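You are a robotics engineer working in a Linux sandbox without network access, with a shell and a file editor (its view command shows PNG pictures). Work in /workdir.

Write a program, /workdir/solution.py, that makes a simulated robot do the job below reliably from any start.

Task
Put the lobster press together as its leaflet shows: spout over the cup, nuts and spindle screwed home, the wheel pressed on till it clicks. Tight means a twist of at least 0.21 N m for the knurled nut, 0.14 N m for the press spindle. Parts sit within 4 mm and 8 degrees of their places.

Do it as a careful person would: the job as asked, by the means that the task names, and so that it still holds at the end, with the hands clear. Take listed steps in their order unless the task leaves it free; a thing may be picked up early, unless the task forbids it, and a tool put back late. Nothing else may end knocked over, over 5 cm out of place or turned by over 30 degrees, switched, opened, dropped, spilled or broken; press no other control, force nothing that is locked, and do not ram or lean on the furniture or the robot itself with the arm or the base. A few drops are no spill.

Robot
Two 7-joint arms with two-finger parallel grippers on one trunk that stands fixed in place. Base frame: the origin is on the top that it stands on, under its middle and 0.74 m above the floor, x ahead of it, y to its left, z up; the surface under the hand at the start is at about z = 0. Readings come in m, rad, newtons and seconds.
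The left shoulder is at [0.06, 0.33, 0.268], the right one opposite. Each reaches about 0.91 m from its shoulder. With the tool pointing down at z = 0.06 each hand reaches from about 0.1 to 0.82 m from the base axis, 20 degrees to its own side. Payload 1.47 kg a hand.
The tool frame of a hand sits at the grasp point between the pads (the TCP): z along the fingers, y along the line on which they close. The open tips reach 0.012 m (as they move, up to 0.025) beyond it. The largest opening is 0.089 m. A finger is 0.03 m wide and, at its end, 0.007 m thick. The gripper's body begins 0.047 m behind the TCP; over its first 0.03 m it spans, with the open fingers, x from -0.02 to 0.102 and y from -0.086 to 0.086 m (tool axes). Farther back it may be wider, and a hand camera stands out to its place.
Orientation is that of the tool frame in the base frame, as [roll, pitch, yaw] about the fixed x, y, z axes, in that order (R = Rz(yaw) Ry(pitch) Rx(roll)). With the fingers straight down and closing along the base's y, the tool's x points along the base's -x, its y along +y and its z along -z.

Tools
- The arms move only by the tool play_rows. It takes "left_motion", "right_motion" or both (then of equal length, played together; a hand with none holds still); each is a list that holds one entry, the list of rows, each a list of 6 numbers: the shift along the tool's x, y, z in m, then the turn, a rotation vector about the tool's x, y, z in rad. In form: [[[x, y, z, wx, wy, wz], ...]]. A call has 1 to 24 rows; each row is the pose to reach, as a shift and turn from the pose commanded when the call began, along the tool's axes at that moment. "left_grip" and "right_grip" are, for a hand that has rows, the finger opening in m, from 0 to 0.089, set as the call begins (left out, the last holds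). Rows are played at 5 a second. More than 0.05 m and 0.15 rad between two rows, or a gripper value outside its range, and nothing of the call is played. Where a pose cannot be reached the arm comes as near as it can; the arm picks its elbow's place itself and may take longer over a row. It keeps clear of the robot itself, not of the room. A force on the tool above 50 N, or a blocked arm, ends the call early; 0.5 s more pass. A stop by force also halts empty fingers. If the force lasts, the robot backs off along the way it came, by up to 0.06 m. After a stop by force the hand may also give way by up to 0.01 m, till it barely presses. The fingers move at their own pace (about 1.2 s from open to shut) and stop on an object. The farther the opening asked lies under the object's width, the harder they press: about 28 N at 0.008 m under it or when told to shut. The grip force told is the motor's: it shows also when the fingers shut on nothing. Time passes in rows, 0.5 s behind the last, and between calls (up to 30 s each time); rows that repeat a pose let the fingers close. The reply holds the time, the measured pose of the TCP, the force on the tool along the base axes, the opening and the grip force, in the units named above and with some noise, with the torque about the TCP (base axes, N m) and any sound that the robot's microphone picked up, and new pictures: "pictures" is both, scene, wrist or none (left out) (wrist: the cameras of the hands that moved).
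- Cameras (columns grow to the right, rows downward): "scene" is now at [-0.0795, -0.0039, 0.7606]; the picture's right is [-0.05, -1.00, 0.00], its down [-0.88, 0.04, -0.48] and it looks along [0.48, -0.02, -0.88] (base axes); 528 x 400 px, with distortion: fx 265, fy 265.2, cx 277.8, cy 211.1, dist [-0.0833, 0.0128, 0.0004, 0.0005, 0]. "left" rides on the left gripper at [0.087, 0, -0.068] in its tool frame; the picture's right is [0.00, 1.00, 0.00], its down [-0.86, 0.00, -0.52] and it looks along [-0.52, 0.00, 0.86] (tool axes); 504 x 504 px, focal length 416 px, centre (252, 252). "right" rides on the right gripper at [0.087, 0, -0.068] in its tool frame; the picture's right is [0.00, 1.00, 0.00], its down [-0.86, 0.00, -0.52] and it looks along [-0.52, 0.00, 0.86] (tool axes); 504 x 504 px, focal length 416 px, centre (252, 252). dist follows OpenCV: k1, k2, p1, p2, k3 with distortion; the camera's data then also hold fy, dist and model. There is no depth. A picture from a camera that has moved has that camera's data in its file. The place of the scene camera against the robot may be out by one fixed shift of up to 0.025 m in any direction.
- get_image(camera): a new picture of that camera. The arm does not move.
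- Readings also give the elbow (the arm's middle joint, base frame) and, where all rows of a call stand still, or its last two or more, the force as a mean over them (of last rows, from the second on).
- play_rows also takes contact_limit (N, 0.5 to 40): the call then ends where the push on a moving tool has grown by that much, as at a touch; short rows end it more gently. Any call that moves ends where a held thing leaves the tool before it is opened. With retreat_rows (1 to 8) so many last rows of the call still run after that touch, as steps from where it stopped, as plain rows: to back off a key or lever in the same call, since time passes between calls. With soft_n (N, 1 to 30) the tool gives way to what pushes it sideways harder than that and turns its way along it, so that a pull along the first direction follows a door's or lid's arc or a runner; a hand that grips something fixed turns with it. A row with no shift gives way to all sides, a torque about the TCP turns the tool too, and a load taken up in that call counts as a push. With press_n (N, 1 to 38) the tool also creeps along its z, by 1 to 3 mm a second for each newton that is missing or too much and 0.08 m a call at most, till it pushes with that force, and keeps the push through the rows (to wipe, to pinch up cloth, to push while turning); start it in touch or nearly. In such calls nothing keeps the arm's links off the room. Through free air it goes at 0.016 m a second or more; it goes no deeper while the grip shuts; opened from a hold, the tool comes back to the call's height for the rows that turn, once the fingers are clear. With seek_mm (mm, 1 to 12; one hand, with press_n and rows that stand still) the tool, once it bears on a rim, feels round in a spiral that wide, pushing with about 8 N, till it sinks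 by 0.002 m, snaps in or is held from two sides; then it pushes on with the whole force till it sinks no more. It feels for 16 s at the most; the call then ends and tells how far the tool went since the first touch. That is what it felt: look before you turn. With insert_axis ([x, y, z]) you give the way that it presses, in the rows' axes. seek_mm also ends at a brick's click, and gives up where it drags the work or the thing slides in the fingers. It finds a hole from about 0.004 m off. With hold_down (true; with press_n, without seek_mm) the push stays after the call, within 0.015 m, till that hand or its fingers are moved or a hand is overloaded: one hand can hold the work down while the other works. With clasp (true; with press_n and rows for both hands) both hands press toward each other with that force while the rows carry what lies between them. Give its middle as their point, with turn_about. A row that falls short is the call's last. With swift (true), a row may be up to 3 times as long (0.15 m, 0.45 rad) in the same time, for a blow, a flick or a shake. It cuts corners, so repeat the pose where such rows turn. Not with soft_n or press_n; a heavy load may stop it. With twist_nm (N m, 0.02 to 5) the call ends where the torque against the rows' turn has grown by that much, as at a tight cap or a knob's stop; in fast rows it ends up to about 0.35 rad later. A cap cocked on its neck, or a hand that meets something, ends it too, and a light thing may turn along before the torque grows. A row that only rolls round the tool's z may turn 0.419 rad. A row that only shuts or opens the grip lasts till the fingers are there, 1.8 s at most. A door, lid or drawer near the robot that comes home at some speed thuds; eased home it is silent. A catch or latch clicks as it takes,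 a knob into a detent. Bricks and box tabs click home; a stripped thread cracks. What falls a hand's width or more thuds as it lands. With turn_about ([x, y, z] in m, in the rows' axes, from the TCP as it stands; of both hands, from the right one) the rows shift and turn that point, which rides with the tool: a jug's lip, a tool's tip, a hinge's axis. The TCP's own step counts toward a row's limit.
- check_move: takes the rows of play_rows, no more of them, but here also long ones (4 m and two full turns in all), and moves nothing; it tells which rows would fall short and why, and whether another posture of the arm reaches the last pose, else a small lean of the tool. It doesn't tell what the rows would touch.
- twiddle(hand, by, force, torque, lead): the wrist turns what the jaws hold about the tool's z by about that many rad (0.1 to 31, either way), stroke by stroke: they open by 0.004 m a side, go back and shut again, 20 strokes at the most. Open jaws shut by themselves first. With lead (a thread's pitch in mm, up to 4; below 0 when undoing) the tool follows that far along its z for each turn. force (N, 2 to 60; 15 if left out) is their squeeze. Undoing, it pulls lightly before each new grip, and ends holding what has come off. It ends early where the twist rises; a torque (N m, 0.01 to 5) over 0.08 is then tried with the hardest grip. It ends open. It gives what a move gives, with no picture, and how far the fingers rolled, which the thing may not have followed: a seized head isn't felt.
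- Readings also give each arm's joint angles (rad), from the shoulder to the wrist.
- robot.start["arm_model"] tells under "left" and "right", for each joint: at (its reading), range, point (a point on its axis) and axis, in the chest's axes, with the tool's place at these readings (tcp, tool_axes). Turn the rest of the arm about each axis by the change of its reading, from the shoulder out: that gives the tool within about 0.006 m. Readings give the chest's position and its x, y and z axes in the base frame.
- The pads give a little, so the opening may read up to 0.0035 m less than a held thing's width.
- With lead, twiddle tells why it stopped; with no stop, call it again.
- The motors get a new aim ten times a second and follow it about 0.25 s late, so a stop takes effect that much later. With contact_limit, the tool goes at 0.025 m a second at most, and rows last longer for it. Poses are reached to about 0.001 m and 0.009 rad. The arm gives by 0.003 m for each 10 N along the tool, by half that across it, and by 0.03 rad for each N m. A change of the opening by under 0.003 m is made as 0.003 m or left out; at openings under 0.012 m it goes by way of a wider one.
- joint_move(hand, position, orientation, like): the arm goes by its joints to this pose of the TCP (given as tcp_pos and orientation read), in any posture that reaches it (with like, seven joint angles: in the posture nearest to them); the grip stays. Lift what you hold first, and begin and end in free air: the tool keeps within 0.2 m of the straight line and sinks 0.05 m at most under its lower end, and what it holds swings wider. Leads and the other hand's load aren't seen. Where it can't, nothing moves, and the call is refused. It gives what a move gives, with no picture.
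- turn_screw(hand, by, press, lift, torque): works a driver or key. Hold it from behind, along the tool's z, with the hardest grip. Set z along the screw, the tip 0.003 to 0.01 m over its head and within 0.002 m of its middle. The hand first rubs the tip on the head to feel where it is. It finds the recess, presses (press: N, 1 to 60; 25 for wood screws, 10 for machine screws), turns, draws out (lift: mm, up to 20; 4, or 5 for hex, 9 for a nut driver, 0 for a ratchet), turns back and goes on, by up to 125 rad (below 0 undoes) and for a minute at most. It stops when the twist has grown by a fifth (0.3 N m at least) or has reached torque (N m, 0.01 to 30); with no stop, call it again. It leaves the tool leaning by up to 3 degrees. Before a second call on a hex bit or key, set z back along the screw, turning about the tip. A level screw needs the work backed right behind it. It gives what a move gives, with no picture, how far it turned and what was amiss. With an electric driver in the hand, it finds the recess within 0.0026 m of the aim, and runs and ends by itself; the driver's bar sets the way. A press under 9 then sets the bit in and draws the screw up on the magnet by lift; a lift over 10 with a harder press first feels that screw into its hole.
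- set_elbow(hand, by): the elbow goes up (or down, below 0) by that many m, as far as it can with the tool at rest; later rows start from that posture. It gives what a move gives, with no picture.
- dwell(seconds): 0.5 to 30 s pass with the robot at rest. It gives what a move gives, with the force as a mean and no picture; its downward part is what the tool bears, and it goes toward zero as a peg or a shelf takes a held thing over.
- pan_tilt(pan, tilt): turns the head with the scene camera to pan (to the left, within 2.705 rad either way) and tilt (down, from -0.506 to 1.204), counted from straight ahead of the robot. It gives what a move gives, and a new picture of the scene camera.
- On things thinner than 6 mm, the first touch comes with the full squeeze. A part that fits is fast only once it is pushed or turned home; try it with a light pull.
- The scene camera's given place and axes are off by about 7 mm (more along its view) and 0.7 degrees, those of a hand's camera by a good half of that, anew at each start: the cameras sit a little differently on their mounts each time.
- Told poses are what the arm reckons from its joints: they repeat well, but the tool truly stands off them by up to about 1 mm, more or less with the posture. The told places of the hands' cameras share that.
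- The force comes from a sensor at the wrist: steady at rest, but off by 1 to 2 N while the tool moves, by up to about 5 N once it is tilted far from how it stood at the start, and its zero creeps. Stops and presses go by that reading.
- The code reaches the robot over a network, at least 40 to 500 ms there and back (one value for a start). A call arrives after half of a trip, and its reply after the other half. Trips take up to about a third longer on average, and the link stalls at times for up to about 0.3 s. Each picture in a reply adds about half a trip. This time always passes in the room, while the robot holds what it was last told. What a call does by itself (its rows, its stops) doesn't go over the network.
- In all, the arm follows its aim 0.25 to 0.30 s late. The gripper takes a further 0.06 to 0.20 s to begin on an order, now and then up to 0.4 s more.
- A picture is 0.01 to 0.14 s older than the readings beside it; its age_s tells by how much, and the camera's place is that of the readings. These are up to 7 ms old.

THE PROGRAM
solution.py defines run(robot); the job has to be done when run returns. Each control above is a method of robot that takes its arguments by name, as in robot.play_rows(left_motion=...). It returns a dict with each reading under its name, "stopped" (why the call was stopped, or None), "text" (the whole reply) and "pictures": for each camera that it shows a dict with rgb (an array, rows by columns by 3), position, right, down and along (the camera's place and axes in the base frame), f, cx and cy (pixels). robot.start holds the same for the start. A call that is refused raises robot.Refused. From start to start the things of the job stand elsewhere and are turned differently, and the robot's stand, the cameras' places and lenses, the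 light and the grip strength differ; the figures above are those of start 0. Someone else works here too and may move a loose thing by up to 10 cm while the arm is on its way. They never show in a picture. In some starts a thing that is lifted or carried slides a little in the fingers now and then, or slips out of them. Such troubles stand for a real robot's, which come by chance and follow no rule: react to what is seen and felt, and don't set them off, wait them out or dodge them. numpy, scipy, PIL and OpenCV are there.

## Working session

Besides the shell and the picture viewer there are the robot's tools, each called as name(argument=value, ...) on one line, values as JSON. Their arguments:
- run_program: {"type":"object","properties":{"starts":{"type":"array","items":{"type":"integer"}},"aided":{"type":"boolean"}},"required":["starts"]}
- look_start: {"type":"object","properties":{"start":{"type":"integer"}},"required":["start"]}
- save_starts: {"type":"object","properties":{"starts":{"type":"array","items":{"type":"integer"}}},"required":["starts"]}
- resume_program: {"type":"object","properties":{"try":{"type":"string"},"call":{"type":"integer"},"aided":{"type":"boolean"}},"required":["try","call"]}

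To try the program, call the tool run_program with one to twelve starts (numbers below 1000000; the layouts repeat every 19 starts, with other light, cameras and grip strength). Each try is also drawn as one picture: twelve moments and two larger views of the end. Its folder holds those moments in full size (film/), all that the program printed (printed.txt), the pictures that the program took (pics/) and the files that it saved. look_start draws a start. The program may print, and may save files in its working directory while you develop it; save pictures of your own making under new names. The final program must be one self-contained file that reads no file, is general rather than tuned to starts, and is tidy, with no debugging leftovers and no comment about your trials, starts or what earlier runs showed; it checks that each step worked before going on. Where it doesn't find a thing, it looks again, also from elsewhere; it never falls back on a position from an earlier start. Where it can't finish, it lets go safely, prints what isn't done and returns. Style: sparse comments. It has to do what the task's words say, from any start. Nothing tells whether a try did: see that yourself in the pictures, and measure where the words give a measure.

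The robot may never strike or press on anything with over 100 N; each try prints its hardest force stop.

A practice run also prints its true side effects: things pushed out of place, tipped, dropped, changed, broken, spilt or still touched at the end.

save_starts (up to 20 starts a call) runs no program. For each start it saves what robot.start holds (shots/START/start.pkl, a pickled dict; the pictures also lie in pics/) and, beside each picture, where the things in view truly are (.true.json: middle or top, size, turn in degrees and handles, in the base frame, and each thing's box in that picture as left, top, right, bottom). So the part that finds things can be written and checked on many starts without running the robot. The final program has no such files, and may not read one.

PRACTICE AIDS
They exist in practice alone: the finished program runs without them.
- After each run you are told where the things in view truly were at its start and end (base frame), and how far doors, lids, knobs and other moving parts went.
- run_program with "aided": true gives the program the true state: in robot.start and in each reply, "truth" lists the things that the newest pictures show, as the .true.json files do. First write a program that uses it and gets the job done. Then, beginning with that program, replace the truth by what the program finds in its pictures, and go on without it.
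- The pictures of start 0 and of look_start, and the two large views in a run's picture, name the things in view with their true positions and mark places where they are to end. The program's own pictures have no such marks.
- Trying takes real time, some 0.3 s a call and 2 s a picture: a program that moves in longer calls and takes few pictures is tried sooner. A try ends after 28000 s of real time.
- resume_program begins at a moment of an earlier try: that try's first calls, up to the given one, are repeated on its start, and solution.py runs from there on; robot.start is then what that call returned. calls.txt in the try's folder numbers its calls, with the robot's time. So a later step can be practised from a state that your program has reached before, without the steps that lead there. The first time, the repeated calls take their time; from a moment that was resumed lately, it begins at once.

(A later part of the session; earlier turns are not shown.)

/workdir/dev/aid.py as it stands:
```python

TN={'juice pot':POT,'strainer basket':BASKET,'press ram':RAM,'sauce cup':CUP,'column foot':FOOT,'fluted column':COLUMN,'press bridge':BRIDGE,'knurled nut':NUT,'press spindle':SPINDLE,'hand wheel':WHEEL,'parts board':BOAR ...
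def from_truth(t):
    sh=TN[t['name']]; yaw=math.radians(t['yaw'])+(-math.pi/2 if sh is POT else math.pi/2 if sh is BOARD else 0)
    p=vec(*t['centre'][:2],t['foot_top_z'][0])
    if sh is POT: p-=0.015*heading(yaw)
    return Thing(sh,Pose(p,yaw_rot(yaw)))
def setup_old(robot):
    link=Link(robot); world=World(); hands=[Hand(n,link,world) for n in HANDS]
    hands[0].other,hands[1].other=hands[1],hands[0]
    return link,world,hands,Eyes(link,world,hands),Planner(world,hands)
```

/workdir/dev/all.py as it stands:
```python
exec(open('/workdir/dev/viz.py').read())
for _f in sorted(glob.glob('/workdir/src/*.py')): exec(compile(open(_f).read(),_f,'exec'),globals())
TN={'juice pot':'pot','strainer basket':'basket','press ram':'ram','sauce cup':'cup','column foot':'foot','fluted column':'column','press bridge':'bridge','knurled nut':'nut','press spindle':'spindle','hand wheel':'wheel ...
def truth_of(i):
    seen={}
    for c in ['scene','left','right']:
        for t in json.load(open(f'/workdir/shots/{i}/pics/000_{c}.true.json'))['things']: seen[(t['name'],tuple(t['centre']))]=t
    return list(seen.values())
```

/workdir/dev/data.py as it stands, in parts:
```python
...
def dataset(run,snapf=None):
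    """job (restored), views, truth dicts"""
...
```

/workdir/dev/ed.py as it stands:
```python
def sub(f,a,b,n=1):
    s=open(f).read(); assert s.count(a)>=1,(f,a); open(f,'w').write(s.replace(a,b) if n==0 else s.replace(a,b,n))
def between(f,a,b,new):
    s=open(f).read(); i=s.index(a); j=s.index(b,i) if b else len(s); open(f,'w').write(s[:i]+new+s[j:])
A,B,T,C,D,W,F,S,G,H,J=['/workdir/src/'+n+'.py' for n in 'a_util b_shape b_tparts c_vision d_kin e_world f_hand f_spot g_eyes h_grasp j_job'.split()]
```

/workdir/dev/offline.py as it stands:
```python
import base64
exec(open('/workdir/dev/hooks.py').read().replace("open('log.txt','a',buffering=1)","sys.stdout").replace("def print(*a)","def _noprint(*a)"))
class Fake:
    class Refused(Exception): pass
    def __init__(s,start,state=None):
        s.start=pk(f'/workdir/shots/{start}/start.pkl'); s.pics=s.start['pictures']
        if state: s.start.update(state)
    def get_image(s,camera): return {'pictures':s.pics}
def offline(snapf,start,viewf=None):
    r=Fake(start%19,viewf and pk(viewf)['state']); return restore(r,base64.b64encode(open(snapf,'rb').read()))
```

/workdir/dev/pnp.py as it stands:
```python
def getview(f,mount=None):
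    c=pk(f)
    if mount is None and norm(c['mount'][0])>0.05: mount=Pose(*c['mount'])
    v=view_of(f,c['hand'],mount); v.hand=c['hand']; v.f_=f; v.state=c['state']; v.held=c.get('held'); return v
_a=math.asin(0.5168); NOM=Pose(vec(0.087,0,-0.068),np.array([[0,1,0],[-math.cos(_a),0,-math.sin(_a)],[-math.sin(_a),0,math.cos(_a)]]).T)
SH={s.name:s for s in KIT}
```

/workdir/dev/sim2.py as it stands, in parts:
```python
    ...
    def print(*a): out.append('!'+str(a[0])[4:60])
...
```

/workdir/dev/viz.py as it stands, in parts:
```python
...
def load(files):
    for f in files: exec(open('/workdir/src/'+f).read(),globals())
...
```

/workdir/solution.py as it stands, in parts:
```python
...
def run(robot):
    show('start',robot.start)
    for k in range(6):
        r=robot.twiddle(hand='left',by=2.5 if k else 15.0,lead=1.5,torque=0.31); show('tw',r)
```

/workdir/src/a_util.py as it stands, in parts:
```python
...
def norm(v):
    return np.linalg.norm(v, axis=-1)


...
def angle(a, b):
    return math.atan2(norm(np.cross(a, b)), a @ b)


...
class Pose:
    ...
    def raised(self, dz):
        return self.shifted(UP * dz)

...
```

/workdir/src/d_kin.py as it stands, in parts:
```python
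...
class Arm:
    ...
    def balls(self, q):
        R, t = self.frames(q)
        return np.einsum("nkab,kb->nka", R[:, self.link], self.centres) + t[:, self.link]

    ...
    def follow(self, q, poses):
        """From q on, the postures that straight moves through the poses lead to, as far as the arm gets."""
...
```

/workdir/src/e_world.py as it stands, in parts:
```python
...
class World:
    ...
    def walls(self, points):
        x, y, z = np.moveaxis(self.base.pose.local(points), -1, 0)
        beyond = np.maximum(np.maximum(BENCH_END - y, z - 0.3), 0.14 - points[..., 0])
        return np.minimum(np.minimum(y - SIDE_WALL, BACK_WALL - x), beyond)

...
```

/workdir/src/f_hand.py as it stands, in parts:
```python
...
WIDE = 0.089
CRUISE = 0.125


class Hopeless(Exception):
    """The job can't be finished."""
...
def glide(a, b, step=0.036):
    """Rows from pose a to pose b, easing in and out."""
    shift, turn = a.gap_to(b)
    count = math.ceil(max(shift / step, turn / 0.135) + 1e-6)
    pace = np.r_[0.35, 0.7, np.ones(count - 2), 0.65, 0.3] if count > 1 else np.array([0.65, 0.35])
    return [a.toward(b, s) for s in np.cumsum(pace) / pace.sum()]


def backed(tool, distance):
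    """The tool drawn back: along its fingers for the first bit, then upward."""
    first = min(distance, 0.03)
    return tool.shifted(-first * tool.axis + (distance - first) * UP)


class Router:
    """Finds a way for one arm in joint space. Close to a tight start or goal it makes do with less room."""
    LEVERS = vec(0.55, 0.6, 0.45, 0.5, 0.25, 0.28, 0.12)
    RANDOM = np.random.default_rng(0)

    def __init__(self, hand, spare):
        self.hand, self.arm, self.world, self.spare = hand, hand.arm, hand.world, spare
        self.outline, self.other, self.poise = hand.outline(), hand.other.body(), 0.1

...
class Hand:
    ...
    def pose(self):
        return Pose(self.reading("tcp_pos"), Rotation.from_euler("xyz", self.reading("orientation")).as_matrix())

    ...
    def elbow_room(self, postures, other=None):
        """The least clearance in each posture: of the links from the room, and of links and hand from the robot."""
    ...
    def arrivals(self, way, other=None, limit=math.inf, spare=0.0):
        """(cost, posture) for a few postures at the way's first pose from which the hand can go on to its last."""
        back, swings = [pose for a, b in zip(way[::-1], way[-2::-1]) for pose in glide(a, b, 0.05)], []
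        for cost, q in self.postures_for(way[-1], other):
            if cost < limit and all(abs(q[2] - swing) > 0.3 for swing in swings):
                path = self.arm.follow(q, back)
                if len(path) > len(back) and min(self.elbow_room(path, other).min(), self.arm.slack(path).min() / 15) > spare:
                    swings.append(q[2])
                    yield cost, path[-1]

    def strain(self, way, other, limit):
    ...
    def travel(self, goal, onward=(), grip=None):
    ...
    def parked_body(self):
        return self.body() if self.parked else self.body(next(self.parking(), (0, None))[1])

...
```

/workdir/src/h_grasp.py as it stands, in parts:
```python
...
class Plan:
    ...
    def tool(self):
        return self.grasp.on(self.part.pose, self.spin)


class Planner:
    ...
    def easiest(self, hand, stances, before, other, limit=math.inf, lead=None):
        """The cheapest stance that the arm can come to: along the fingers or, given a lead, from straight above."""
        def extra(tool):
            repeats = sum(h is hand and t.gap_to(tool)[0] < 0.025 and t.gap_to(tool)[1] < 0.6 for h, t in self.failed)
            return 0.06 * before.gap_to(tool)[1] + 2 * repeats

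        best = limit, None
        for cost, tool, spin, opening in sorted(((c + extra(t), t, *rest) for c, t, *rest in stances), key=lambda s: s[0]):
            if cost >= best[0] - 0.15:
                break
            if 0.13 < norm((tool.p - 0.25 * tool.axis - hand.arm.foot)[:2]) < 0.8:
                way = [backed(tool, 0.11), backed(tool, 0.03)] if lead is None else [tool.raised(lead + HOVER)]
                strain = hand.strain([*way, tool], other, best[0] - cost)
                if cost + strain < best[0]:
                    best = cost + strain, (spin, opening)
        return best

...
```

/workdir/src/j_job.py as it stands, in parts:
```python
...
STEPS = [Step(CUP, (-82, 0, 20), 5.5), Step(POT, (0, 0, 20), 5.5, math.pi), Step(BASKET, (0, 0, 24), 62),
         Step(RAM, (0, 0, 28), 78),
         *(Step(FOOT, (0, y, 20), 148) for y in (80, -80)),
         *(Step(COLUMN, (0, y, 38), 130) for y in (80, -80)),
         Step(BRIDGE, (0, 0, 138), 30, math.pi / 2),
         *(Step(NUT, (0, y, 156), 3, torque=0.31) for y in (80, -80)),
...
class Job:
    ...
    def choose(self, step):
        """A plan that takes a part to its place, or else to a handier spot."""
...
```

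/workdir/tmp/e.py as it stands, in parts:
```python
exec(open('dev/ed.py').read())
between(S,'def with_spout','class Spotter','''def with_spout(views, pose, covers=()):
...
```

```bash
cd /workdir && grep -v -E "TRUE|inhand" runs/031_start74/log.txt | awk '/call 178/{print NR}' ; grep -v -E "TRUE|inhand" runs/031_start74/log.txt | cut -c1-250 | sed -n '42,62p'; sed -n '172,184p' runs/031_start74/calls.txt; ls runs/031_start74/s*.pkl | tr '\n' ' '; ls runs/031_start74/film
```

```text
54
   confirm [-0.3337, -0.4176, -0.6232] 0.826 [0.8185, 0.8273] 0.001 1.0 28
    gripped # 140 t 258.1 [0.9, 0.4, 0.0] [2.0, -1.0, -1.0] F [0.0, -0.4, 1.1] gap 31.1 []
    entered # 150 t 271.6 [-0.4, -0.4, 137.7] [6.0, -0.0, 2.0] F [0.0, -0.5, -0.4] gap 31.1 []
    slid # 153 t 280.3 [-0.4, -0.1, -0.5] [4.0, -1.0, 3.0] F [-0.1, -0.3, 1.3] gap 31.1 ['stopped in row 5']
   inspect [-0.236, 0.1442, -0.1577] 0.003 0.791 0.922 30
== foot right cost 3.548 lean 0.8 True # 156
  swing 158 None [0.1179, 0.0004, -0.1185, -0.0025, -0.0025, -0.0006, 0.0077]
   confirm [0.224, -0.2382, 0.406] 0.833 [0.833] 0.0 0.791 31
   confirm [-0.9469, 0.5849, -0.9923] 0.766 [0.7831, 0.7396] 0.002 0.882 32
    gripped # 165 t 301.5 [-0.7, 0.3, 0.4] [1.0, -4.0, -2.0] F [0.3, 0.1, 1.3] gap 30.8 []
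    entered # 173 t 314.6 [0.1, 0.0, 138.4] [3.0, 4.0, 3.0] F [0.2, 0.1, -0.8] gap 30.8 []
    slid # 176 t 323.1 [0.3, 0.4, -0.6] [5.0, 1.0, 4.0] F [0.3, -0.6, 0.3] gap 30.8 ['stopped in row 5']
  call 178 play_rows t 327.5 stopped in row 6 (right hand): the arm was blocked (upper arm on something outside); the commanded pose is now the measured one None
   inspect [-0.0954, -0.0437, 0.0441] 0.005 0.798 0.942 34
== column right cost 0.246 lean 0.0 True # 179
  swing 180 None [-0.0209, 0.0605, 0.0004, 0.0109, -0.0216, 0.0479, 0.0481]
  swing 181 None [-0.0452, 0.0241, 0.0229, 0.014, -0.0461, 0.0311, 0.0605]
   confirm [0.6196, -0.6888, -0.4275] 0.737 [0.7373] 0.001 1.0 35
   confirm [0.0381, -0.0042, -0.4687] 0.748 [0.7178, 0.7625] 0.002 1.0 36
    gripped # 191 t 349.4 [0.4, 0.6, 0.2] [-2.0, 6.0, -3.0] F [0.1, 0.0, 0.5] gap 22.1 ['stops so far: 1']
    entered # 200 t 363.9 [0.2, -0.1, 120.3] [0.0, 1.0, -2.0] F [0.0, -0.3, -1.5] gap 22.1 ['stops so far: 1']
172 312.3 s play_rows
173 314.6 s play_rows
174 320.0 s play_rows
175 321.3 s play_rows
176 323.1 s play_rows
177 324.4 s play_rows
178 327.5 s play_rows
179 327.6 s get_image
180 331.3 s joint_move
181 332.8 s joint_move
182 334.8 s joint_move
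183 336.7 s joint_move
184 338.0 s play_rows
runs/031_start74/s032.pkl runs/031_start74/s054.pkl runs/031_start74/s082.pkl runs/031_start74/s105.pkl runs/031_start74/s130.pkl runs/031_start74/s156.pkl runs/031_start74/s179.pkl runs/031_start74/s205.pkl runs/031_start74/s228.pkl runs/031_start74/s251.pkl runs/031_start74/s290.pkl runs/031_start74/s310.pkl runs/031_start74/s315.pkl runs/031_start74/s326.pkl runs/031_start74/s346.pkl runs/031_start74/s381.pkl runs/031_start74/s423.pkl 00_0s.png
01_31s.png
02_83s.png
03_122s.png
04_175s.png
05_247s.png
06_309s.png
07_436s.png
08_708s.png
09_922s.png
10_1144s.png
11_1338s.png
```

```bash
cd /workdir && cat > tmp/t54.py <<'E'
import sys; sys.argv=['x']
exec(open('/workdir/dev/data.py').read())
job,views,truth=dataset('031_start74','/workdir/runs/031_start74/s156.pkl')[:3]
w=job.world; h=job.hands[1]; print(h.name,w.base.pose.p,w.base.pose.yaw)
for v in views:
    if v.n in (31,32,33,34,35):
        q=np.array(v.state['right_joint angles']); c=h.arm.balls(q[None])[0]; job.link.state.update(v.state)
        d=w.walls(c)-h.arm.radii
        print(v.n,q,v.state['right_tcp_pos'],v.state['right_orientation'],v.state['right_elbow'],'room',(h.elbow_room(q[None])*1000).round(1),'wall',d.argmin(),(d.min()*1000).round(1),c[d.argmin()].round(3))
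E
python tmp/t54.py; grep -h "blocked" runs/0[2-3]*/log.txt | cut -c1-150
```

```text
right [ 0.33610728  0.00319286 -0.        ] -0.001149896830117764
31 [-0.047  0.054 -0.136  2.311  0.25   1.553  0.234] [0.317, -0.3168, 0.1437] [3.139, 0.803, -0.527] [0.127, -0.34, 0.5579] room [40.] wall 20 98.5 [ 0.396 -0.45   0.359]
32 [-0.159  0.206 -0.016  2.354  0.258  1.353  0.19 ] [0.3187, -0.3177, 0.0741] [-3.138, 0.796, -0.524] [0.1699, -0.3481, 0.5439] room [40.] wall 20 101.0 [ 0.396 -0.448  0.293]
33 [ 0.686 -0.789  0.059  2.962  0.955  0.319  2.016] [0.3315, -0.0839, 0.2327] [3.14, 0.799, -2.095] [-0.0738, -0.436, 0.512] room [6.1] wall 13 48.1 [-0.021 -0.495  0.516]
34 [ 2.225 -1.367 -1.386  2.986  1.009 -1.056  1.299] [0.3222, -0.0842, 0.1076] [3.14, 0.801, -2.091] [0.274, -0.5249, 0.3369] room [-30.8] wall 11 11.2 [ 0.265 -0.529  0.35 ]
35 [ 0.723 -0.342 -0.344  2.388 -0.129  1.082  2.553] [0.409, -0.2031, 0.2208] [3.141, 0.0, -2.094] [0.0331, -0.378, 0.5609] room [40.] wall 13 92.9 [ 0.064 -0.451  0.552]
  call 81 play_rows t 395.0 stopped in row 9 (right hand): the arm was blocked (upper arm on something outside); the commanded pose is now the measure
travel stopped in row 9 (right hand): the arm was blocked (upper arm on something outside); the commanded pose is now the measured one
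  call 83 play_rows t 404.9 stopped in row 5 (right hand): the arm was blocked (forearm on something outside); the commanded pose is now the measured 
travel stopped in row 5 (right hand): the arm was blocked (forearm on something outside); the commanded pose is now the measured one
  call 85 play_rows t 445.6 stopped in row 18 (right hand): the arm was blocked (upper arm on something outside); the commanded pose is now the measur
travel stopped in row 18 (right hand): the arm was blocked (upper arm on something outside); the commanded pose is now the measured one
  call 178 play_rows t 327.5 stopped in row 6 (right hand): the arm was blocked (upper arm on something outside); the commanded pose is now the measur
```

View /workdir/runs/031_start74/film/06_309s.png

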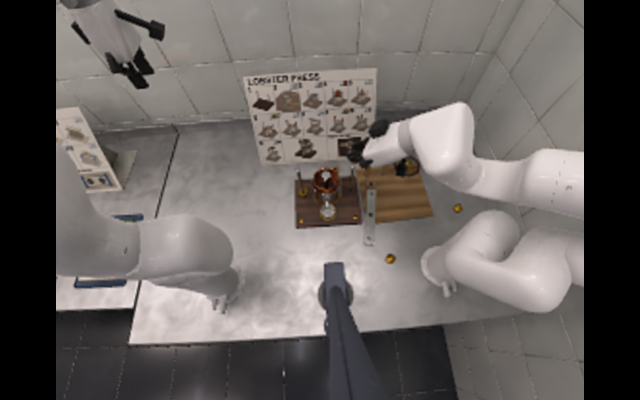

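```bash
cd /workdir && cat > tmp/t55.py <<'E'
import pickle,glob,numpy as np
rows=[]
for d in sorted(glob.glob('runs/02[478]_*')+glob.glob('runs/031_*')):
    V=[]
    for f in sorted(glob.glob(d+'/v*.pkl')):
        c=pickle.load(open(f,'rb')); s=c['state']; h=c['hand']; V.append((int(f[-7:-4]),h,c['call'],np.array(s[h+'_joint angles']),c.get('held') and c['held'][0],s[h+'_tcp_pos'],s[h+'_orientation'],s[h+'_elbow']))
    calls=[l.split()[-1] for l in open(d+'/calls.txt')]
    for a,b in zip(V,V[1:]):
        if a[1]==b[1] and 'joint_move' not in calls[a[2]:b[2]]:
            rows.append((d[5:],a[0],a[1],a[4],a[3],b[3],np.array(a[7]),np.array(b[7]),a[5],b[5]))
pickle.dump(rows,open('tmp/rows55.pkl','wb'))
print(len(rows))
q4=np.array([max(r[4][3],r[5][3]) for r in rows]); dq=np.array([abs(r[5][2]-r[4][2]) for r in rows])
for lo,hi in ((0,1.5),(1.5,2.3),(2.3,2.5),(2.5,2.6),(2.6,2.7),(2.7,2.8),(2.8,2.9),(2.9,3.2)):
    m=(q4>=lo)&(q4<hi); print(lo,hi,m.sum(),np.round(np.percentile(dq[m],[50,90,100]),2) if m.any() else '')
for r,a,b in zip(rows,q4,dq):
    if b>0.25: print(r[0],r[1],r[2],r[3],r[4].round(2),r[5].round(2),r[6].round(2),r[7].round(2))
E
python tmp/t55.py
```

```text
1202
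0 1.5 70 [0.02 0.05 0.2 ]
1.5 2.3 478 [0.01 0.06 0.55]
2.3 2.5 295 [0.01 0.06 1.91]
2.5 2.6 101 [0.01 0.04 0.45]
2.6 2.7 108 [0.02 0.05 0.15]
2.7 2.8 58 [0.03 0.07 0.71]
2.8 2.9 40 [0.05 0.27 0.42]
2.9 3.2 52 [0.05 0.2  1.44]
024_start14 32 right None [-1.9  -0.46  1.61  1.81  0.47  1.33 -2.49] [ 0.36  0.02 -0.3   2.41 -0.96  0.65 -1.26] [ 0.15 -0.22  0.53] [ 0.12 -0.32  0.56]
024_start14 53 left None [ 1.   -0.62 -0.43  2.48 -0.26  1.25 -0.96] [1.07 0.61 0.2  1.51 0.28 0.98 1.6 ] [0.01 0.45 0.53] [0.15 0.14 0.48]
024_start8 50 right None [ 0.44 -0.61  0.96  2.8   0.08  1.45  2.51] [ 0.21 -0.3   1.21  2.84 -0.01  1.17  2.73] [-0.09 -0.35  0.52] [-0.02 -0.3   0.55]
027_start18 41 right None [ 0.71 -0.04  0.06  2.11 -0.01  1.08  2.52] [ 0.29 -0.26 -0.36  2.31 -0.1   1.07  1.74] [ 0.09 -0.3   0.56] [ 0.04 -0.36  0.56]
027_start18 45 right None [ 0.41 -0.36  0.03  2.44  0.01  1.06  2.17] [ 0.14 -0.55 -0.3   2.8  -0.52  1.36 -0.44] [ 0.01 -0.35  0.56] [-0.05 -0.36  0.54]
027_start18 50 right None [ 0.5   0.19  0.42  1.81 -0.42  1.68 -0.56] [-0.21 -0.25 -0.    2.56  0.    0.83 -1.79] [ 0.14 -0.26  0.55] [ 0.04 -0.33  0.56]
027_start18 65 right None [-0.07 -0.3   0.63  2.24  0.19  1.16  1.13] [-0.56  0.11  0.08  2.14  0.08  0.95  1.23] [ 0.02 -0.3   0.56] [ 0.13 -0.37  0.55]
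027_start56 40 right None [ 0.72 -0.05  0.05  2.12 -0.    1.07  2.52] [ 0.3  -0.25 -0.37  2.3  -0.1   1.08  1.74] [ 0.09 -0.3   0.56] [ 0.04 -0.36  0.56]
027_start56 44 right None [ 0.41 -0.36  0.04  2.43  0.01  1.06  2.19] [ 0.15 -0.55 -0.3   2.8  -0.52  1.37 -0.44] [ 0.01 -0.35  0.56] [-0.05 -0.36  0.54]
027_start56 48 right None [-0.16 -0.81 -0.39  2.51 -0.29  1.41 -0.39] [-0.19 -0.53  0.02  2.81 -0.39  1.29 -0.57] [-0.12 -0.32  0.5 ] [-0.04 -0.31  0.55]
027_start56 52 right None [ 0.83  0.18  0.06  1.82 -0.37  1.65 -0.58] [ 0.18 -0.26 -0.39  2.55 -0.13  0.83 -1.67] [ 0.13 -0.25  0.55] [ 0.03 -0.35  0.56]
027_start56 67 right None [-0.05 -0.29  0.61  2.23  0.18  1.16  1.02] [-0.56  0.11  0.07  2.13  0.09  0.97  1.23] [ 0.02 -0.3   0.56] [ 0.13 -0.37  0.55]
028_start57 29 left foot [ 0.32 -0.71  0.16  2.84  0.69  0.54  2.22] [ 0.75 -0.41 -0.12  2.94  1.27  0.09  1.65] [-0.09  0.37  0.52] [0.01 0.38 0.56]
028_start60 35 left ram [ 0.52 -0.55  0.18  2.82 -1.01  0.19 -1.84] [ 0.24 -0.56  0.44  2.88 -1.16  0.03 -1.62] [-0.04  0.38  0.55] [-0.06  0.34  0.54]
028_start62 59 right None [ 1.85 -1.62 -0.88  2.85 -0.92  1.8  -2.74] [ 1.73 -1.66 -1.17  2.98 -1.19  1.73 -2.78] [ 0.18 -0.6   0.29] [ 0.15 -0.61  0.26]
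028_start63 49 right None [0.9  0.2  0.   1.83 0.   1.11 2.48] [ 0.63 -0.26 -0.38  2.31 -0.1   1.07  1.88] [ 0.13 -0.24  0.55] [ 0.05 -0.36  0.56]
028_start63 72 right None [ 0.43 -0.02  0.36  2.02  0.    1.14  1.45] [ 0.04 -0.28  0.    2.55  0.    0.88  0.57] [ 0.09 -0.3   0.56] [ 0.03 -0.33  0.56]
028_start65 53 right None [ 0.48 -0.08  0.42  2.11  0.03  1.1  -0.68] [ 0.63 -0.51  0.77  2.8  -0.08  1.41  2.57] [ 0.07 -0.3   0.56] [-0.05 -0.37  0.54]
028_start65 72 right None [ 0.69  0.14  0.33  1.83 -0.05  1.18  1.67] [ 0.29 -0.32 -0.01  2.59  0.    0.87  0.42] [ 0.12 -0.26  0.55] [ 0.02 -0.34  0.56]
028_start71 37 right None [-0.08 -0.27  0.62  2.    0.16  1.37  2.07] [ 0.12 -0.29  0.37  2.34  0.12  1.08  1.99] [ 0.03 -0.3   0.56] [ 0.02 -0.31  0.56]
028_start71 54 left None [ 0.94 -0.61 -0.39  2.5  -0.23  1.23 -0.48] [1.07 0.61 0.2  1.51 0.28 0.97 1.6 ] [-0.    0.45  0.54] [0.15 0.14 0.48]
028_start71 63 right None [ 1.49  0.78 -1.58  2.56  0.32  1.66  2.44] [ 1.28  0.82 -1.28  2.57  0.46  1.49  2.45] [ 0.13 -0.13  0.48] [ 0.17 -0.13  0.46]
028_start73 41 right None [ 0.49 -0.04  0.43  2.11  0.03  1.06  2.47] [-0.04 -0.36  0.01  2.43  0.01  1.08  1.54] [ 0.08 -0.29  0.56] [ 0.   -0.33  0.56]
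028_start73 45 right None [ 0.2  -0.46  0.39  2.48  0.19  1.1   2.04] [ 0.05 -0.57 -0.32  2.79 -0.33  1.45 -0.15] [-0.03 -0.33  0.55] [-0.05 -0.35  0.54]
028_start73 54 left None [ 0.49 -0.24  0.31  2.22  0.08  1.15 -0.85] [ 1.14  0.77  0.02  1.16 -0.15  1.54 -0.38] [0.03 0.32 0.56] [0.16 0.11 0.44]
031_start71 37 right None [ 1.53  0.44 -0.56  1.57  0.24  1.2   2.5 ] [ 0.54 -0.27 -0.02  2.34 -0.    1.07  2.1 ] [ 0.1  -0.17  0.51] [ 0.04 -0.34  0.56]
031_start71 50 left None [ 0.96 -0.61 -0.39  2.5  -0.23  1.23 -0.49] [1.07 0.61 0.2  1.52 0.28 0.97 1.61] [0.   0.45 0.54] [0.15 0.14 0.48]
031_start74 33 right foot [ 0.69 -0.79  0.06  2.96  0.96  0.32  2.02] [ 2.22 -1.37 -1.39  2.99  1.01 -1.06  1.3 ] [-0.07 -0.44  0.51] [ 0.27 -0.52  0.34]
031_start93 36 right foot [ 0.52 -0.74  0.17  2.86  0.67  0.53  2.26] [ 1.06 -0.45 -0.22  2.98  1.2   0.03  1.74] [-0.08 -0.4   0.52] [ 0.03 -0.41  0.55]
```

```bash
cd /workdir && python - <<'E'
import pickle,numpy as np
rows=pickle.load(open('tmp/rows55.pkl','rb'))
rows=[r for r in rows if np.linalg.norm(np.array(r[8])[:2]-np.array(r[9])[:2])<0.05 and abs(r[4][6]-r[5][6])<0.8]
q6=np.array([min(r[4][5],r[5][5]) for r in rows]); de=np.array([np.linalg.norm((r[6]-r[7])) for r in rows]); dq=np.array([abs(r[5][2]-r[4][2]) for r in rows])
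for lo,hi in ((-2,0),(0,0.2),(0.2,0.4),(0.4,0.6),(0.6,0.8),(0.8,1.2),(1.2,2),(2,3.2)):
    m=(q6>=lo)&(q6<hi); print(lo,hi,m.sum(),np.round(np.percentile(dq[m],[50,90,100]),2) if m.any() else '',np.round(np.percentile(de[m],[50,90,100]),3) if m.any() else '')
for r,a,b in zip(rows,q6,dq):
    if a<0.55 or b>0.2: print(r[0],r[1],r[2],r[3],r[4].round(2),r[5].round(2),r[6].round(2),r[7].round(2))
E
```

```text
-2 0 3 [0.17 1.19 1.44] [0.071 0.334 0.399]
0 0.2 13 [0.03 0.28 0.39] [0.087 0.104 0.119]
0.2 0.4 31 [0.03 0.15 0.22] [0.068 0.094 0.1  ]
0.4 0.6 58 [0.02 0.05 0.12] [0.058 0.066 0.121]
0.6 0.8 257 [0.01 0.05 0.14] [0.042 0.055 0.082]
0.8 1.2 605 [0.01 0.05 0.25] [0.018 0.057 0.095]
1.2 2 181 [0.01 0.04 0.3 ] [0.024 0.049 0.085]
2 3.2 9 [0.03 0.11 0.2 ] [0.058 0.081 0.118]
024_start11 38 right foot [ 0.35 -0.29  0.42  2.5   0.85  0.49  2.02] [ 0.42 -0.05  0.43  2.57  1.34  0.22  1.5 ] [ 0.02 -0.32  0.56] [ 0.08 -0.3   0.56]
024_start11 62 left None [ 0.42 -0.17  0.53  2.48 -0.29  0.57  1.  ] [ 0.36  0.03  0.56  2.52 -0.65  0.41  1.31] [0.04 0.31 0.56] [0.1  0.28 0.56]
024_start14 33 right None [ 0.36  0.02 -0.3   2.41 -0.96  0.65 -1.26] [ 0.34  0.2  -0.31  2.41 -1.13  0.52 -1.05] [ 0.12 -0.32  0.56] [ 0.17 -0.31  0.54]
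024_start17 51 left None [0.71 0.08 0.66 2.38 0.97 0.51 1.41] [0.73 0.3  0.68 2.37 1.08 0.31 1.23] [0.09 0.26 0.56] [0.13 0.22 0.54]
024_start2 31 left None [1.15 0.01 0.12 2.47 1.8  0.34 0.98] [1.14 0.21 0.1  2.42 2.12 0.4  0.6 ] [0.08 0.28 0.56] [0.1  0.23 0.54]
024_start3 30 left None [ 0.73 -0.27  0.48  2.72  1.36  0.32  1.55] [0.73 0.03 0.49 2.61 1.92 0.2  0.92] [0.02 0.33 0.56] [0.08 0.27 0.56]
024_start6 49 left None [1.13 0.5  0.18 1.73 0.13 0.65 2.3 ] [1.12 0.62 0.2  1.74 0.09 0.53 2.3 ] [0.13 0.16 0.5 ] [0.14 0.13 0.48]
024_start8 50 right None [ 0.44 -0.61  0.96  2.8   0.08  1.45  2.51] [ 0.21 -0.3   1.21  2.84 -0.01  1.17  2.73] [-0.09 -0.35  0.52] [-0.02 -0.3   0.55]
024_start9 55 left None [ 0.6   0.13  0.73  2.31 -0.31  0.41  0.36] [ 0.73  0.32  0.56  2.31 -0.71  0.26  0.68] [0.1  0.26 0.55] [0.14 0.22 0.53]
027_start11 35 right foot [ 0.38 -0.29  0.38  2.51  0.84  0.48  2.02] [ 0.45 -0.04  0.39  2.56  1.35  0.23  1.49] [ 0.02 -0.33  0.56] [ 0.08 -0.3   0.56]
027_start11 59 left None [ 0.45 -0.17  0.5   2.48 -0.3   0.57  1.01] [ 0.39  0.03  0.52  2.52 -0.64  0.41  1.31] [0.05 0.31 0.56] [0.1  0.28 0.56]
027_start18 32 left foot [ 0.69 -0.29  0.08  2.54  0.7   0.43  2.11] [ 0.8  -0.06  0.04  2.59  1.36  0.22  1.46] [0.03 0.35 0.56] [0.08 0.3  0.56]
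027_start38 32 right foot [ 0.21 -0.47  0.5   2.63  0.92  0.51  2.09] [ 0.36 -0.16  0.47  2.68  1.5   0.18  1.5 ] [-0.03 -0.32  0.55] [ 0.05 -0.31  0.56]
027_start38 42 left None [ 1.92  0.07 -0.57  2.38  0.24  0.36  2.8 ] [ 1.78  0.26 -0.37  2.39  0.61  0.2   2.51] [0.06 0.26 0.56] [0.05 0.21 0.54]
027_start39 30 left None [ 0.73 -0.23  0.52  2.7   1.38  0.29  1.56] [0.74 0.06 0.52 2.57 1.96 0.16 0.9 ] [0.02 0.33 0.56] [0.09 0.27 0.56]
027_start39 42 left None [0.84 0.26 0.54 2.29 0.6  0.07 2.26] [ 0.78  0.48  0.62  2.28  0.62 -0.15  2.15] [0.12 0.22 0.54] [0.16 0.19 0.51]
027_start39 58 right spindle [ 0.58 -0.11  0.34  2.37  1.96  0.29 -2.1 ] [ 0.58 -0.24  0.32  2.47  1.86  0.34 -2.  ] [ 0.06 -0.31  0.56] [ 0.03 -0.33  0.57]
027_start42 12 right None [1.05 0.1  0.34 2.34 1.02 0.41 1.54] [1.03 0.29 0.39 2.31 1.24 0.28 1.26] [ 0.08 -0.25  0.56] [ 0.11 -0.21  0.54]
027_start42 28 left None [ 1.52  0.07 -0.16  2.43  1.18  0.14  1.79] [ 1.55  0.28 -0.18  2.31  1.8   0.15  1.21] [0.07 0.26 0.56] [0.07 0.2  0.54]
027_start42 32 left None [1.04 0.1  0.35 2.37 1.08 0.3  1.61] [1.   0.31 0.42 2.3  1.39 0.17 1.26] [0.08 0.25 0.55] [0.11 0.2  0.53]
027_start45 30 left None [ 0.89 -0.41  0.34  2.87  1.9   0.38  1.04] [ 0.75 -0.1   0.41  2.81  2.34  0.46  0.48] [0.   0.38 0.56] [0.06 0.3  0.56]
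027_start45 36 right foot [-0.05 -0.77  0.52  2.79  1.01  0.71  2.02] [ 0.1  -0.44  0.55  2.9   1.55  0.34  1.5 ] [-0.11 -0.3   0.51] [-0.03 -0.31  0.55]
027_start51 37 right foot [ 0.7  -0.19 -0.04  2.39  0.75  0.7   1.7 ] [ 0.7   0.01 -0.03  2.48  1.1   0.53  1.3 ] [ 0.06 -0.33  0.57] [ 0.1  -0.3   0.56]
027_start53 26 left None [ 0.9  -0.19  0.1   2.65 -2.    0.22 -0.91] [ 0.95  0.04  0.11  2.6  -2.35  0.36 -0.51] [0.05 0.33 0.57] [0.09 0.28 0.56]
027_start53 32 right foot [ 0.7  -0.2  -0.04  2.4   0.75  0.69  1.71] [ 0.7   0.01 -0.03  2.48  1.13  0.52  1.28] [ 0.06 -0.34  0.57] [ 0.1  -0.29  0.56]
027_start53 42 left None [ 0.57  0.24  0.69  2.19 -0.71  0.44 -2.6 ] [ 0.71  0.4   0.52  2.17 -1.03  0.36 -2.34] [0.13 0.24 0.54] [0.16 0.21 0.52]
027_start56 27 left foot [ 0.71 -0.3   0.05  2.54  0.67  0.43  2.13] [ 0.91 -0.06 -0.07  2.58  1.35  0.21  1.47] [0.03 0.35 0.56] [0.08 0.3  0.56]
027_start56 33 right None [-0.07  0.16 -0.08  2.28  1.06  0.43  1.55] [-0.1   0.32 -0.02  2.24  1.37  0.35  1.23] [ 0.16 -0.34  0.55] [ 0.2  -0.35  0.53]
027_start7 65 right foot [ 0.16 -0.71  0.34  2.82  0.86  0.59  2.13] [ 0.42 -0.38  0.24  2.9   1.45  0.2   1.56] [-0.09 -0.34  0.52] [-0.   -0.34  0.56]
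028_start57 29 left foot [ 0.32 -0.71  0.16  2.84  0.69  0.54  2.22] [ 0.75 -0.41 -0.12  2.94  1.27  0.09  1.65] [-0.09  0.37  0.52] [0.01 0.38 0.56]
028_start57 33 right foot [ 0.2  -0.47  0.52  2.63  0.93  0.5   2.09] [ 0.34 -0.16  0.49  2.68  1.51  0.19  1.5 ] [-0.04 -0.32  0.55] [ 0.05 -0.31  0.56]
028_start57 43 left None [ 1.86  0.07 -0.52  2.38  0.22  0.36  2.81] [ 1.74  0.26 -0.34  2.39  0.56  0.19  2.55] [0.07 0.26 0.56] [0.06 0.21 0.54]
028_start59 30 left None [1.12 0.06 0.04 2.37 1.   0.56 1.37] [ 1.21  0.25 -0.02  2.34  1.27  0.49  1.1 ] [0.09 0.26 0.56] [0.11 0.22 0.54]
028_start60 35 left ram [ 0.52 -0.55  0.18  2.82 -1.01  0.19 -1.84] [ 0.24 -0.56  0.44  2.88 -1.16  0.03 -1.62] [-0.04  0.38  0.55] [-0.06  0.34  0.54]
028_start60 41 left None [ 0.74 -0.26  0.48  2.72  1.38  0.31  1.54] [0.74 0.03 0.49 2.61 1.92 0.19 0.92] [0.02 0.33 0.56] [0.08 0.27 0.56]
028_start60 71 left None [0.83 0.18 0.45 2.12 0.3  0.64 2.09] [0.86 0.32 0.43 2.16 0.28 0.47 2.07] [0.11 0.24 0.55] [0.13 0.21 0.53]
028_start62 45 right None [-0.42 -1.08 -0.67  2.96 -0.62  1.22  1.06] [-0.44 -0.83 -0.87  3.06 -0.82  0.88  1.08] [-0.17 -0.26  0.44] [-0.13 -0.28  0.49]
028_start62 59 right None [ 1.85 -1.62 -0.88  2.85 -0.92  1.8  -2.74] [ 1.73 -1.66 -1.17  2.98 -1.19  1.73 -2.78] [ 0.18 -0.6   0.29] [ 0.15 -0.61  0.26]
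028_start63 31 right None [ 1.17 -0.24  0.01  2.7   1.05  0.54  1.33] [1.2  0.   0.01 2.65 1.42 0.46 0.96] [ 0.05 -0.35  0.57] [ 0.08 -0.28  0.56]
028_start63 54 left None [1.12 0.5  0.19 1.74 0.11 0.62 2.31] [1.12 0.62 0.19 1.74 0.12 0.52 2.28] [0.13 0.16 0.5 ] [0.14 0.13 0.48]
028_start66 52 left None [ 0.56  0.13  0.78  2.31 -0.32  0.4   0.37] [ 0.73  0.32  0.55  2.31 -0.68  0.26  0.66] [0.1  0.26 0.55] [0.14 0.22 0.53]
028_start71 32 right foot [ 0.37 -0.45  0.49  2.62  0.92  0.51  2.07] [ 0.5  -0.15  0.48  2.67  1.49  0.2   1.48] [-0.03 -0.34  0.55] [ 0.05 -0.31  0.56]
028_start71 63 right None [ 1.49  0.78 -1.58  2.56  0.32  1.66  2.44] [ 1.28  0.82 -1.28  2.57  0.46  1.49  2.45] [ 0.13 -0.13  0.48] [ 0.17 -0.13  0.46]
028_start73 65 left None [0.6  0.12 0.74 2.3  0.81 0.65 1.36] [0.64 0.33 0.73 2.32 0.82 0.45 1.25] [0.1  0.26 0.55] [0.15 0.22 0.53]
028_start74 23 left None [ 0.02 -0.14 -0.04  2.62  1.96  0.28 -1.75] [-0.02  0.08 -0.06  2.57  2.25  0.42 -2.11] [0.07 0.33 0.57] [0.14 0.34 0.56]
031_start67 24 left None [ 0.5  -1.48 -0.64  2.8  -0.65  1.75 -1.45] [ 0.39 -1.54 -0.84  2.98 -0.84  1.65 -1.48] [-0.18  0.5   0.34] [-0.2   0.48  0.31]
031_start67 35 left None [ 0.83 -0.39  0.43  2.81  1.31  0.43  1.5 ] [ 0.84 -0.06  0.45  2.72  1.82  0.29  0.94] [-0.    0.36  0.56] [0.06 0.29 0.56]
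031_start67 39 left None [ 1.25 -0.5  -0.01  2.93 -1.03  0.44 -1.54] [ 1.09 -0.18  0.1   2.85 -1.65  0.34 -0.92] [0.03 0.42 0.55] [0.05 0.33 0.57]
031_start71 32 right foot [ 0.36 -0.45  0.5   2.62  0.92  0.51  2.08] [ 0.47 -0.16  0.51  2.67  1.39  0.21  1.58] [-0.03 -0.34  0.55] [ 0.05 -0.31  0.57]
031_start74 33 right foot [ 0.69 -0.79  0.06  2.96  0.96  0.32  2.02] [ 2.22 -1.37 -1.39  2.99  1.01 -1.06  1.3 ] [-0.07 -0.44  0.51] [ 0.27 -0.52  0.34]
031_start74 52 left None [0.73 0.08 0.64 2.37 0.96 0.52 1.42] [0.75 0.3  0.66 2.37 1.09 0.32 1.21] [0.09 0.26 0.56] [0.13 0.22 0.54]
031_start77 35 left None [ 0.72 -0.24  0.54  2.7   1.36  0.29  1.58] [0.72 0.06 0.53 2.57 1.98 0.17 0.88] [0.02 0.33 0.56] [0.09 0.27 0.56]
031_start77 47 left None [0.9  0.25 0.49 2.28 0.65 0.08 2.22] [ 0.77  0.49  0.66  2.27  0.72 -0.16  2.05] [0.11 0.22 0.54] [0.16 0.19 0.51]
031_start77 63 right spindle [ 0.6  -0.11  0.32  2.37  1.95  0.29 -2.1 ] [ 0.6  -0.24  0.3   2.46  1.83  0.33 -1.97] [ 0.06 -0.31  0.56] [ 0.04 -0.33  0.56]
031_start79 26 left None [ 1.16 -0.24  0.01  2.73  1.88  0.31  0.96] [1.09 0.01 0.02 2.68 2.27 0.43 0.49] [0.05 0.35 0.57] [0.09 0.28 0.56]
031_start79 34 left None [ 0.86 -0.13  0.37  2.57  1.12  0.55  1.34] [0.87 0.1  0.38 2.54 1.37 0.41 1.03] [0.05 0.31 0.56] [0.09 0.26 0.55]
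031_start80 11 right None [1.03 0.09 0.35 2.34 1.   0.42 1.55] [1.   0.29 0.42 2.32 1.26 0.28 1.24] [ 0.08 -0.25  0.56] [ 0.11 -0.21  0.54]
031_start80 28 left None [1.16 0.07 0.09 2.4  1.73 0.35 1.03] [1.15 0.26 0.07 2.34 2.04 0.4  0.67] [0.08 0.26 0.56] [0.11 0.21 0.54]
031_start80 32 left None [1.31 0.1  0.07 2.36 1.11 0.32 1.6 ] [1.37 0.29 0.03 2.29 1.48 0.28 1.22] [0.08 0.25 0.55] [0.08 0.2  0.53]
031_start87 34 right foot [ 0.37 -0.29  0.39  2.51  0.83  0.49  2.03] [ 0.45 -0.04  0.4   2.57  1.35  0.23  1.48] [ 0.02 -0.32  0.56] [ 0.08 -0.3   0.56]
031_start91 27 left None [ 0.93 -0.16  0.07  2.63 -2.05  0.23 -0.87] [ 0.97  0.06  0.09  2.59 -2.37  0.38 -0.47] [0.06 0.32 0.57] [0.1  0.27 0.56]
031_start91 33 right foot [ 0.33 -0.21  0.32  2.39  0.85  0.74  1.64] [0.34 0.   0.33 2.48 1.11 0.52 1.3 ] [ 0.04 -0.32  0.56] [ 0.1  -0.3   0.56]
031_start91 44 left None [ 0.59  0.24  0.67  2.2  -0.75  0.42 -2.57] [ 0.71  0.4   0.52  2.17 -1.03  0.37 -2.34] [0.13 0.24 0.54] [0.16 0.21 0.52]
031_start93 36 right foot [ 0.52 -0.74  0.17  2.86  0.67  0.53  2.26] [ 1.06 -0.45 -0.22  2.98  1.2   0.03  1.74] [-0.08 -0.4   0.52] [ 0.03 -0.41  0.55]
031_start93 50 left None [0.94 0.07 0.43 2.38 0.99 0.52 1.4 ] [1.01 0.26 0.39 2.35 1.2  0.39 1.15] [0.08 0.26 0.56] [0.11 0.22 0.54]
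```

```bash
cd /workdir && cat > tmp/t56.py <<'E'
import sys; sys.argv=['x']
exec(open('/workdir/dev/data.py').read())
def case(run,view):
    d='/workdir/runs/'+run; c=pk(d+f'/v{view:03d}.pkl'); snaps=[f for f in sorted(glob.glob(d+'/s[0-9]*.pkl')) if int(f[-7:-4])<c['call']]
    job,more=offline(snaps[-1],int(run.split('start')[1])%19); call=int(snaps[-1][-7:-4])
    prev=[pk(f) for f in sorted(glob.glob(d+'/v*.pkl'))]; prev=[p for p in prev if p['call']<=call][-1]; job.link.state.update(prev['state'])
    step=next(s for s in STEPS if s not in job.done)
    out=[]
    for K in (0,20):
        def postures_for(self, pose, other=None):
            postures = self.arm.postures(pose)
            if not len(postures): return []
            room, slack = self.elbow_room(postures, other), self.arm.slack(postures)
            cost = 0.3 * np.abs(postures[:, 2]) + 40 * (0.04 - room) + 3 * np.maximum(0.45 - slack, 0)+K*np.maximum(postures[:,3]-2.85,0)
            return [(cost[i], postures[i]) for i in np.argsort(cost) if room[i] > 0 and slack[i] > 0.05]
        Hand.postures_for=postures_for
        plan,direct=job.choose(step); h=plan.hand
        qa=h.postures_for(plan.tool,h.other.parked_body())[0][1]; qb=h.postures_for(plan.grasp.on(plan.goal,plan.end_spin),h.other.parked_body())[0][1]
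        out.append(f"{h.name} {plan.cost:.2f} {direct} lean {angle(plan.grasp.tool.axis,-UP):.1f} take {qa[[2,3,5]].round(2)} leave {qb[[2,3,5]].round(2)}")
    print(run,step.shape.name,' || '.join(out),flush=True)
for a in (('031_start74',33),('028_start57',29),('031_start93',36),('027_start45',36),('027_start7',65),('028_start62',45),('028_start62',59),('031_start67',24),('031_start67',39),('028_start60',35)): case(*a)
E
timeout 550 python tmp/t56.py
```

```text
031_start74 foot right 3.62 True lean 0.8 take [-0.    2.44  1.22] leave [-0.    2.8   0.46] || right 3.62 True lean 0.8 take [-0.    2.44  1.22] leave [-0.    2.8   0.46]
028_start57 foot left 3.39 True lean 0.6 take [-0.    2.56  0.95] leave [-0.   2.7  0.2] || left 3.39 True lean 0.6 take [-0.    2.56  0.95] leave [-0.   2.7  0.2]
031_start93 foot right 3.73 True lean 0.6 take [-0.    2.75  0.86] leave [-0.    2.71  0.19] || right 3.73 True lean 0.6 take [-0.    2.75  0.86] leave [-0.    2.71  0.19]
027_start45 foot right 3.80 True lean 0.6 take [-0.    2.38  0.66] leave [-0.    2.68  0.19] || right 3.80 True lean 0.6 take [-0.    2.38  0.66] leave [-0.    2.68  0.19]
027_start7 foot right 3.73 True lean 0.6 take [-0.    2.38  0.65] leave [-0.    2.68  0.19] || right 3.73 True lean 0.6 take [-0.    2.38  0.65] leave [-0.    2.68  0.19]
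028_start62 bridge right 1.37 True lean 0.0 take [-1.4   3.02  1.12] leave [-0.    2.55  0.91] || right 1.77 True lean 0.6 take [-0.    2.66  1.01] leave [-0.    2.65  0.95]
028_start62 spindle right 1.38 True lean 0.0 take [-1.4   3.02  1.73] leave [-0.   2.5  1. ] || left 1.69 True lean 0.3 take [-0.    2.18  0.24] leave [-0.    1.8   0.73]
031_start67 ram left 1.62 True lean 0.0 take [-1.    3.07  1.55] leave [-0.    2.45  0.79] || left 1.94 True lean 0.6 take [-0.    2.75  1.26] leave [-0.    1.94  1.45]
031_start67 foot left 3.48 True lean 0.6 take [-0.    2.74  0.36] leave [-0.    2.15  0.96] || left 3.48 True lean 0.6 take [-0.    2.74  0.36] leave [-0.    2.15  0.96]
028_start60 ram left 6.00 True lean 0.8 take [0.2  2.13 1.39] leave [-0.   2.7  0.3] || left 6.00 True lean 0.8 take [0.2  2.13 1.39] leave [-0.   2.7  0.3]
```

```bash
cd /workdir && python - <<'E'
exec(open('dev/ed.py').read())
sub(F,"                    yield cost, path[-1]\n","                    yield cost + 20 * max(path[:, 3].max() - FOLDED, 0), path[-1]\n")
sub(F,"CRUISE = 0.125\n","CRUISE = 0.125\n# With the elbow bent farther than this, the arm may swing it out to keep clear of itself.\nFOLDED = 2.85\n")
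sub(H,"""                way = [backed(tool, 0.11), backed(tool, 0.03)] if lead is None else [tool.raised(lead + HOVER)]
                strain = hand.strain([*way, tool], other, best[0] - cost)
""","""                way = [backed(tool, 0.11), backed(tool, 0.03), tool]
                strain = hand.strain(way if lead is None else [tool.raised(lead + HOVER), *way_out(tool)], other, best[0] - cost)
""")
sub(F,"class Router:",'''def way_out(tool):
    return [tool, backed(tool, 0.03), backed(tool, 0.075)]


class Router:''')
E
grep -n "hand.travel(end.raised" src/j_job.py
cat > tmp/t56.py <<'E'
import sys; sys.argv=['x']
exec(open('/workdir/dev/data.py').read())
def case(run,view):
    d='/workdir/runs/'+run; c=pk(d+f'/v{view:03d}.pkl'); snaps=[f for f in sorted(glob.glob(d+'/s[0-9]*.pkl')) if int(f[-7:-4])<c['call']]
    job,more=offline(snaps[-1],int(run.split('start')[1])%19); call=int(snaps[-1][-7:-4])
    prev=[pk(f) for f in sorted(glob.glob(d+'/v*.pkl'))]; prev=[p for p in prev if p['call']<=call][-1]; job.link.state.update(prev['state'])
    step=next(s for s in STEPS if s not in job.done)
    plan,direct=job.choose(step); h=plan.hand; end=plan.grasp.on(plan.goal,plan.end_spin)
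    Q=[h.postures_for(p,h.other.parked_body())[0][1][[2,3,5]].round(2) for p in (backed(plan.tool,0.11),plan.tool,end.raised(step.lead+HOVER),end,backed(end,0.075))]
    print(run,step.shape.name,f"{h.name} {plan.cost:.2f} {direct} lean {angle(plan.grasp.tool.axis,-UP):.1f}",*Q,flush=True)
for a in (('031_start74',33),('028_start57',29),('031_start93',36),('027_start45',36),('027_start7',65),('028_start62',45),('028_start62',59),('031_start67',24),('031_start67',39),('028_start60',35)): case(*a)
E
timeout 550 python tmp/t56.py
```

```text
139:        hand.travel(end.raised(lead + HOVER), [end])
146:            hand.travel(end.raised(lead + HOVER), [end])
213:                hand.travel(end.raised(0.06), [end])
031_start74 foot right 4.38 True lean 0.6 [-0.    2.39  1.43] [-0.    2.52  1.09] [0.8  2.84 0.75] [-1.4   2.98 -0.72] [ 0.4   2.81 -0.13]
028_start57 foot left 3.58 True lean 0.6 [-0.    2.46  1.27] [-0.    2.56  0.95] [-0.    2.65  0.87] [-0.    2.7   0.51] [-0.    2.76  0.64]
031_start93 foot left 4.36 True lean 0.6 [-0.    2.19  0.33] [-0.    2.05  0.25] [-0.    1.7   1.49] [-0.    1.86  1.13] [-0.    1.79  1.28]
027_start45 foot right 3.98 True lean 0.6 [-0.    2.4   0.84] [-0.    2.38  0.66] [-0.    2.64  0.86] [-0.    2.69  0.5 ] [-0.    2.76  0.62]
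027_start7 foot right 3.90 True lean 0.6 [-0.    2.41  0.84] [-0.    2.38  0.65] [-0.    2.64  0.85] [-0.    2.69  0.5 ] [-0.    2.76  0.62]
028_start62 bridge right 1.77 True lean 0.6 [-0.    2.53  1.38] [-0.    2.66  1.01] [-0.    2.56  1.11] [-0.    2.65  0.95] [-0.    2.54  1.17]
028_start62 spindle left 1.69 True lean 0.3 [-0.2   2.18  0.51] [-0.    2.18  0.24] [-0.    1.73  0.85] [-0.    1.8   0.73] [-0.    1.72  0.91]
031_start67 ram left 1.94 True lean 0.6 [-0.    2.54  1.62] [-0.    2.75  1.26] [-0.    1.78  1.72] [-0.    1.94  1.45] [-0.    1.78  1.64]
031_start67 foot left 3.32 True lean 0.6 [-0.    2.38  1.13] [-0.    2.43  0.87] [-0.    2.02  1.33] [-0.    2.15  0.96] [-0.    2.11  1.12]
028_start60 ram left 5.99 True lean 0.8 [-0.    2.1   1.52] [0.2  2.13 1.39] [-0.    1.7   1.73] [-0.    1.82  1.51] [-0.    1.68  1.68]
```

```bash
cd /workdir && python - <<'E'
exec(open('dev/ed.py').read())
s=open(J).read().replace("hand.travel(end.raised(lead + HOVER), [end])","hand.travel(end.raised(lead + HOVER), way_out(end))"); open(J,'w').write(s)
E
cat >> tmp/t56.py <<'E'
E
sed -e '$d' tmp/t56.py > tmp/t57.py; cat >> tmp/t57.py <<'E'
    way=[end.raised(step.lead+HOVER),*way_out(end)]; print(end.axis,end.p)
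    for c,q in h.arrivals(way,h.other.parked_body()):
        path=h.arm.follow(q,[p for a,b in zip(way,way[1:]) for p in glide(a,b,0.05)]); print(round(c,2)); print(np.c_[path[::2].round(2),(h.elbow_room(path,h.other.parked_body())[::2]*1000).round()])
case('031_start74',33)
E
python tmp/t57.py
```

```text
031_start74 foot right 4.38 True lean 0.6 [-0.    2.39  1.43] [-0.    2.52  1.09] [0.8  2.84 0.75] [-1.4   2.98 -0.72] [ 0.4   2.81 -0.13]
[ 0.43295829  0.36244757 -0.82533561] [ 0.3268344  -0.08449279  0.05150124]
0.43
[[ 1.59 -0.46 -0.5   2.48  2.37 -0.63  0.92 40.  ]
 [ 1.49 -0.38 -0.42  2.59  2.27 -0.46  1.07 40.  ]
 [-0.13 -0.34  1.18  2.76  2.16  0.09  1.42 40.  ]
 [-0.61 -0.41  1.63  2.73  2.44  0.24  1.19 20.  ]
 [-0.19 -0.35  1.24  2.78  2.37  0.13  1.23 23.  ]
 [ 0.69 -0.32  0.43  2.84  1.9  -0.12  1.64 40.  ]]
2.23
[[ 1.59 -0.46 -0.5   2.48  2.37 -0.63  0.91 40.  ]
 [ 1.49 -0.38 -0.42  2.59  2.27 -0.46  1.07 40.  ]
 [-0.13 -0.33  1.17  2.76  2.17  0.09  1.41 40.  ]
 [-0.61 -0.4   1.63  2.73  2.45  0.23  1.17 20.  ]
 [-0.19 -0.34  1.23  2.78  2.38  0.12  1.21 23.  ]
 [ 0.69 -0.31  0.42  2.84  1.92 -0.12  1.62 40.  ]]
4.22
[[ 0.04 -1.    0.77  2.85  1.06  0.71  2.47 40.  ]
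 [ 0.07 -0.86  0.88  2.9   1.24  0.52  2.37 40.  ]
 [-0.19 -0.42  1.26  2.79  2.06  0.17  1.58 40.  ]
 [-0.57 -0.5   1.64  2.76  2.35  0.3   1.35 21.  ]
 [-0.22 -0.42  1.31  2.81  2.26  0.19  1.4  21.  ]
 [ 0.51 -0.38  0.62  2.9   1.69 -0.04  1.9  40.  ]]
```

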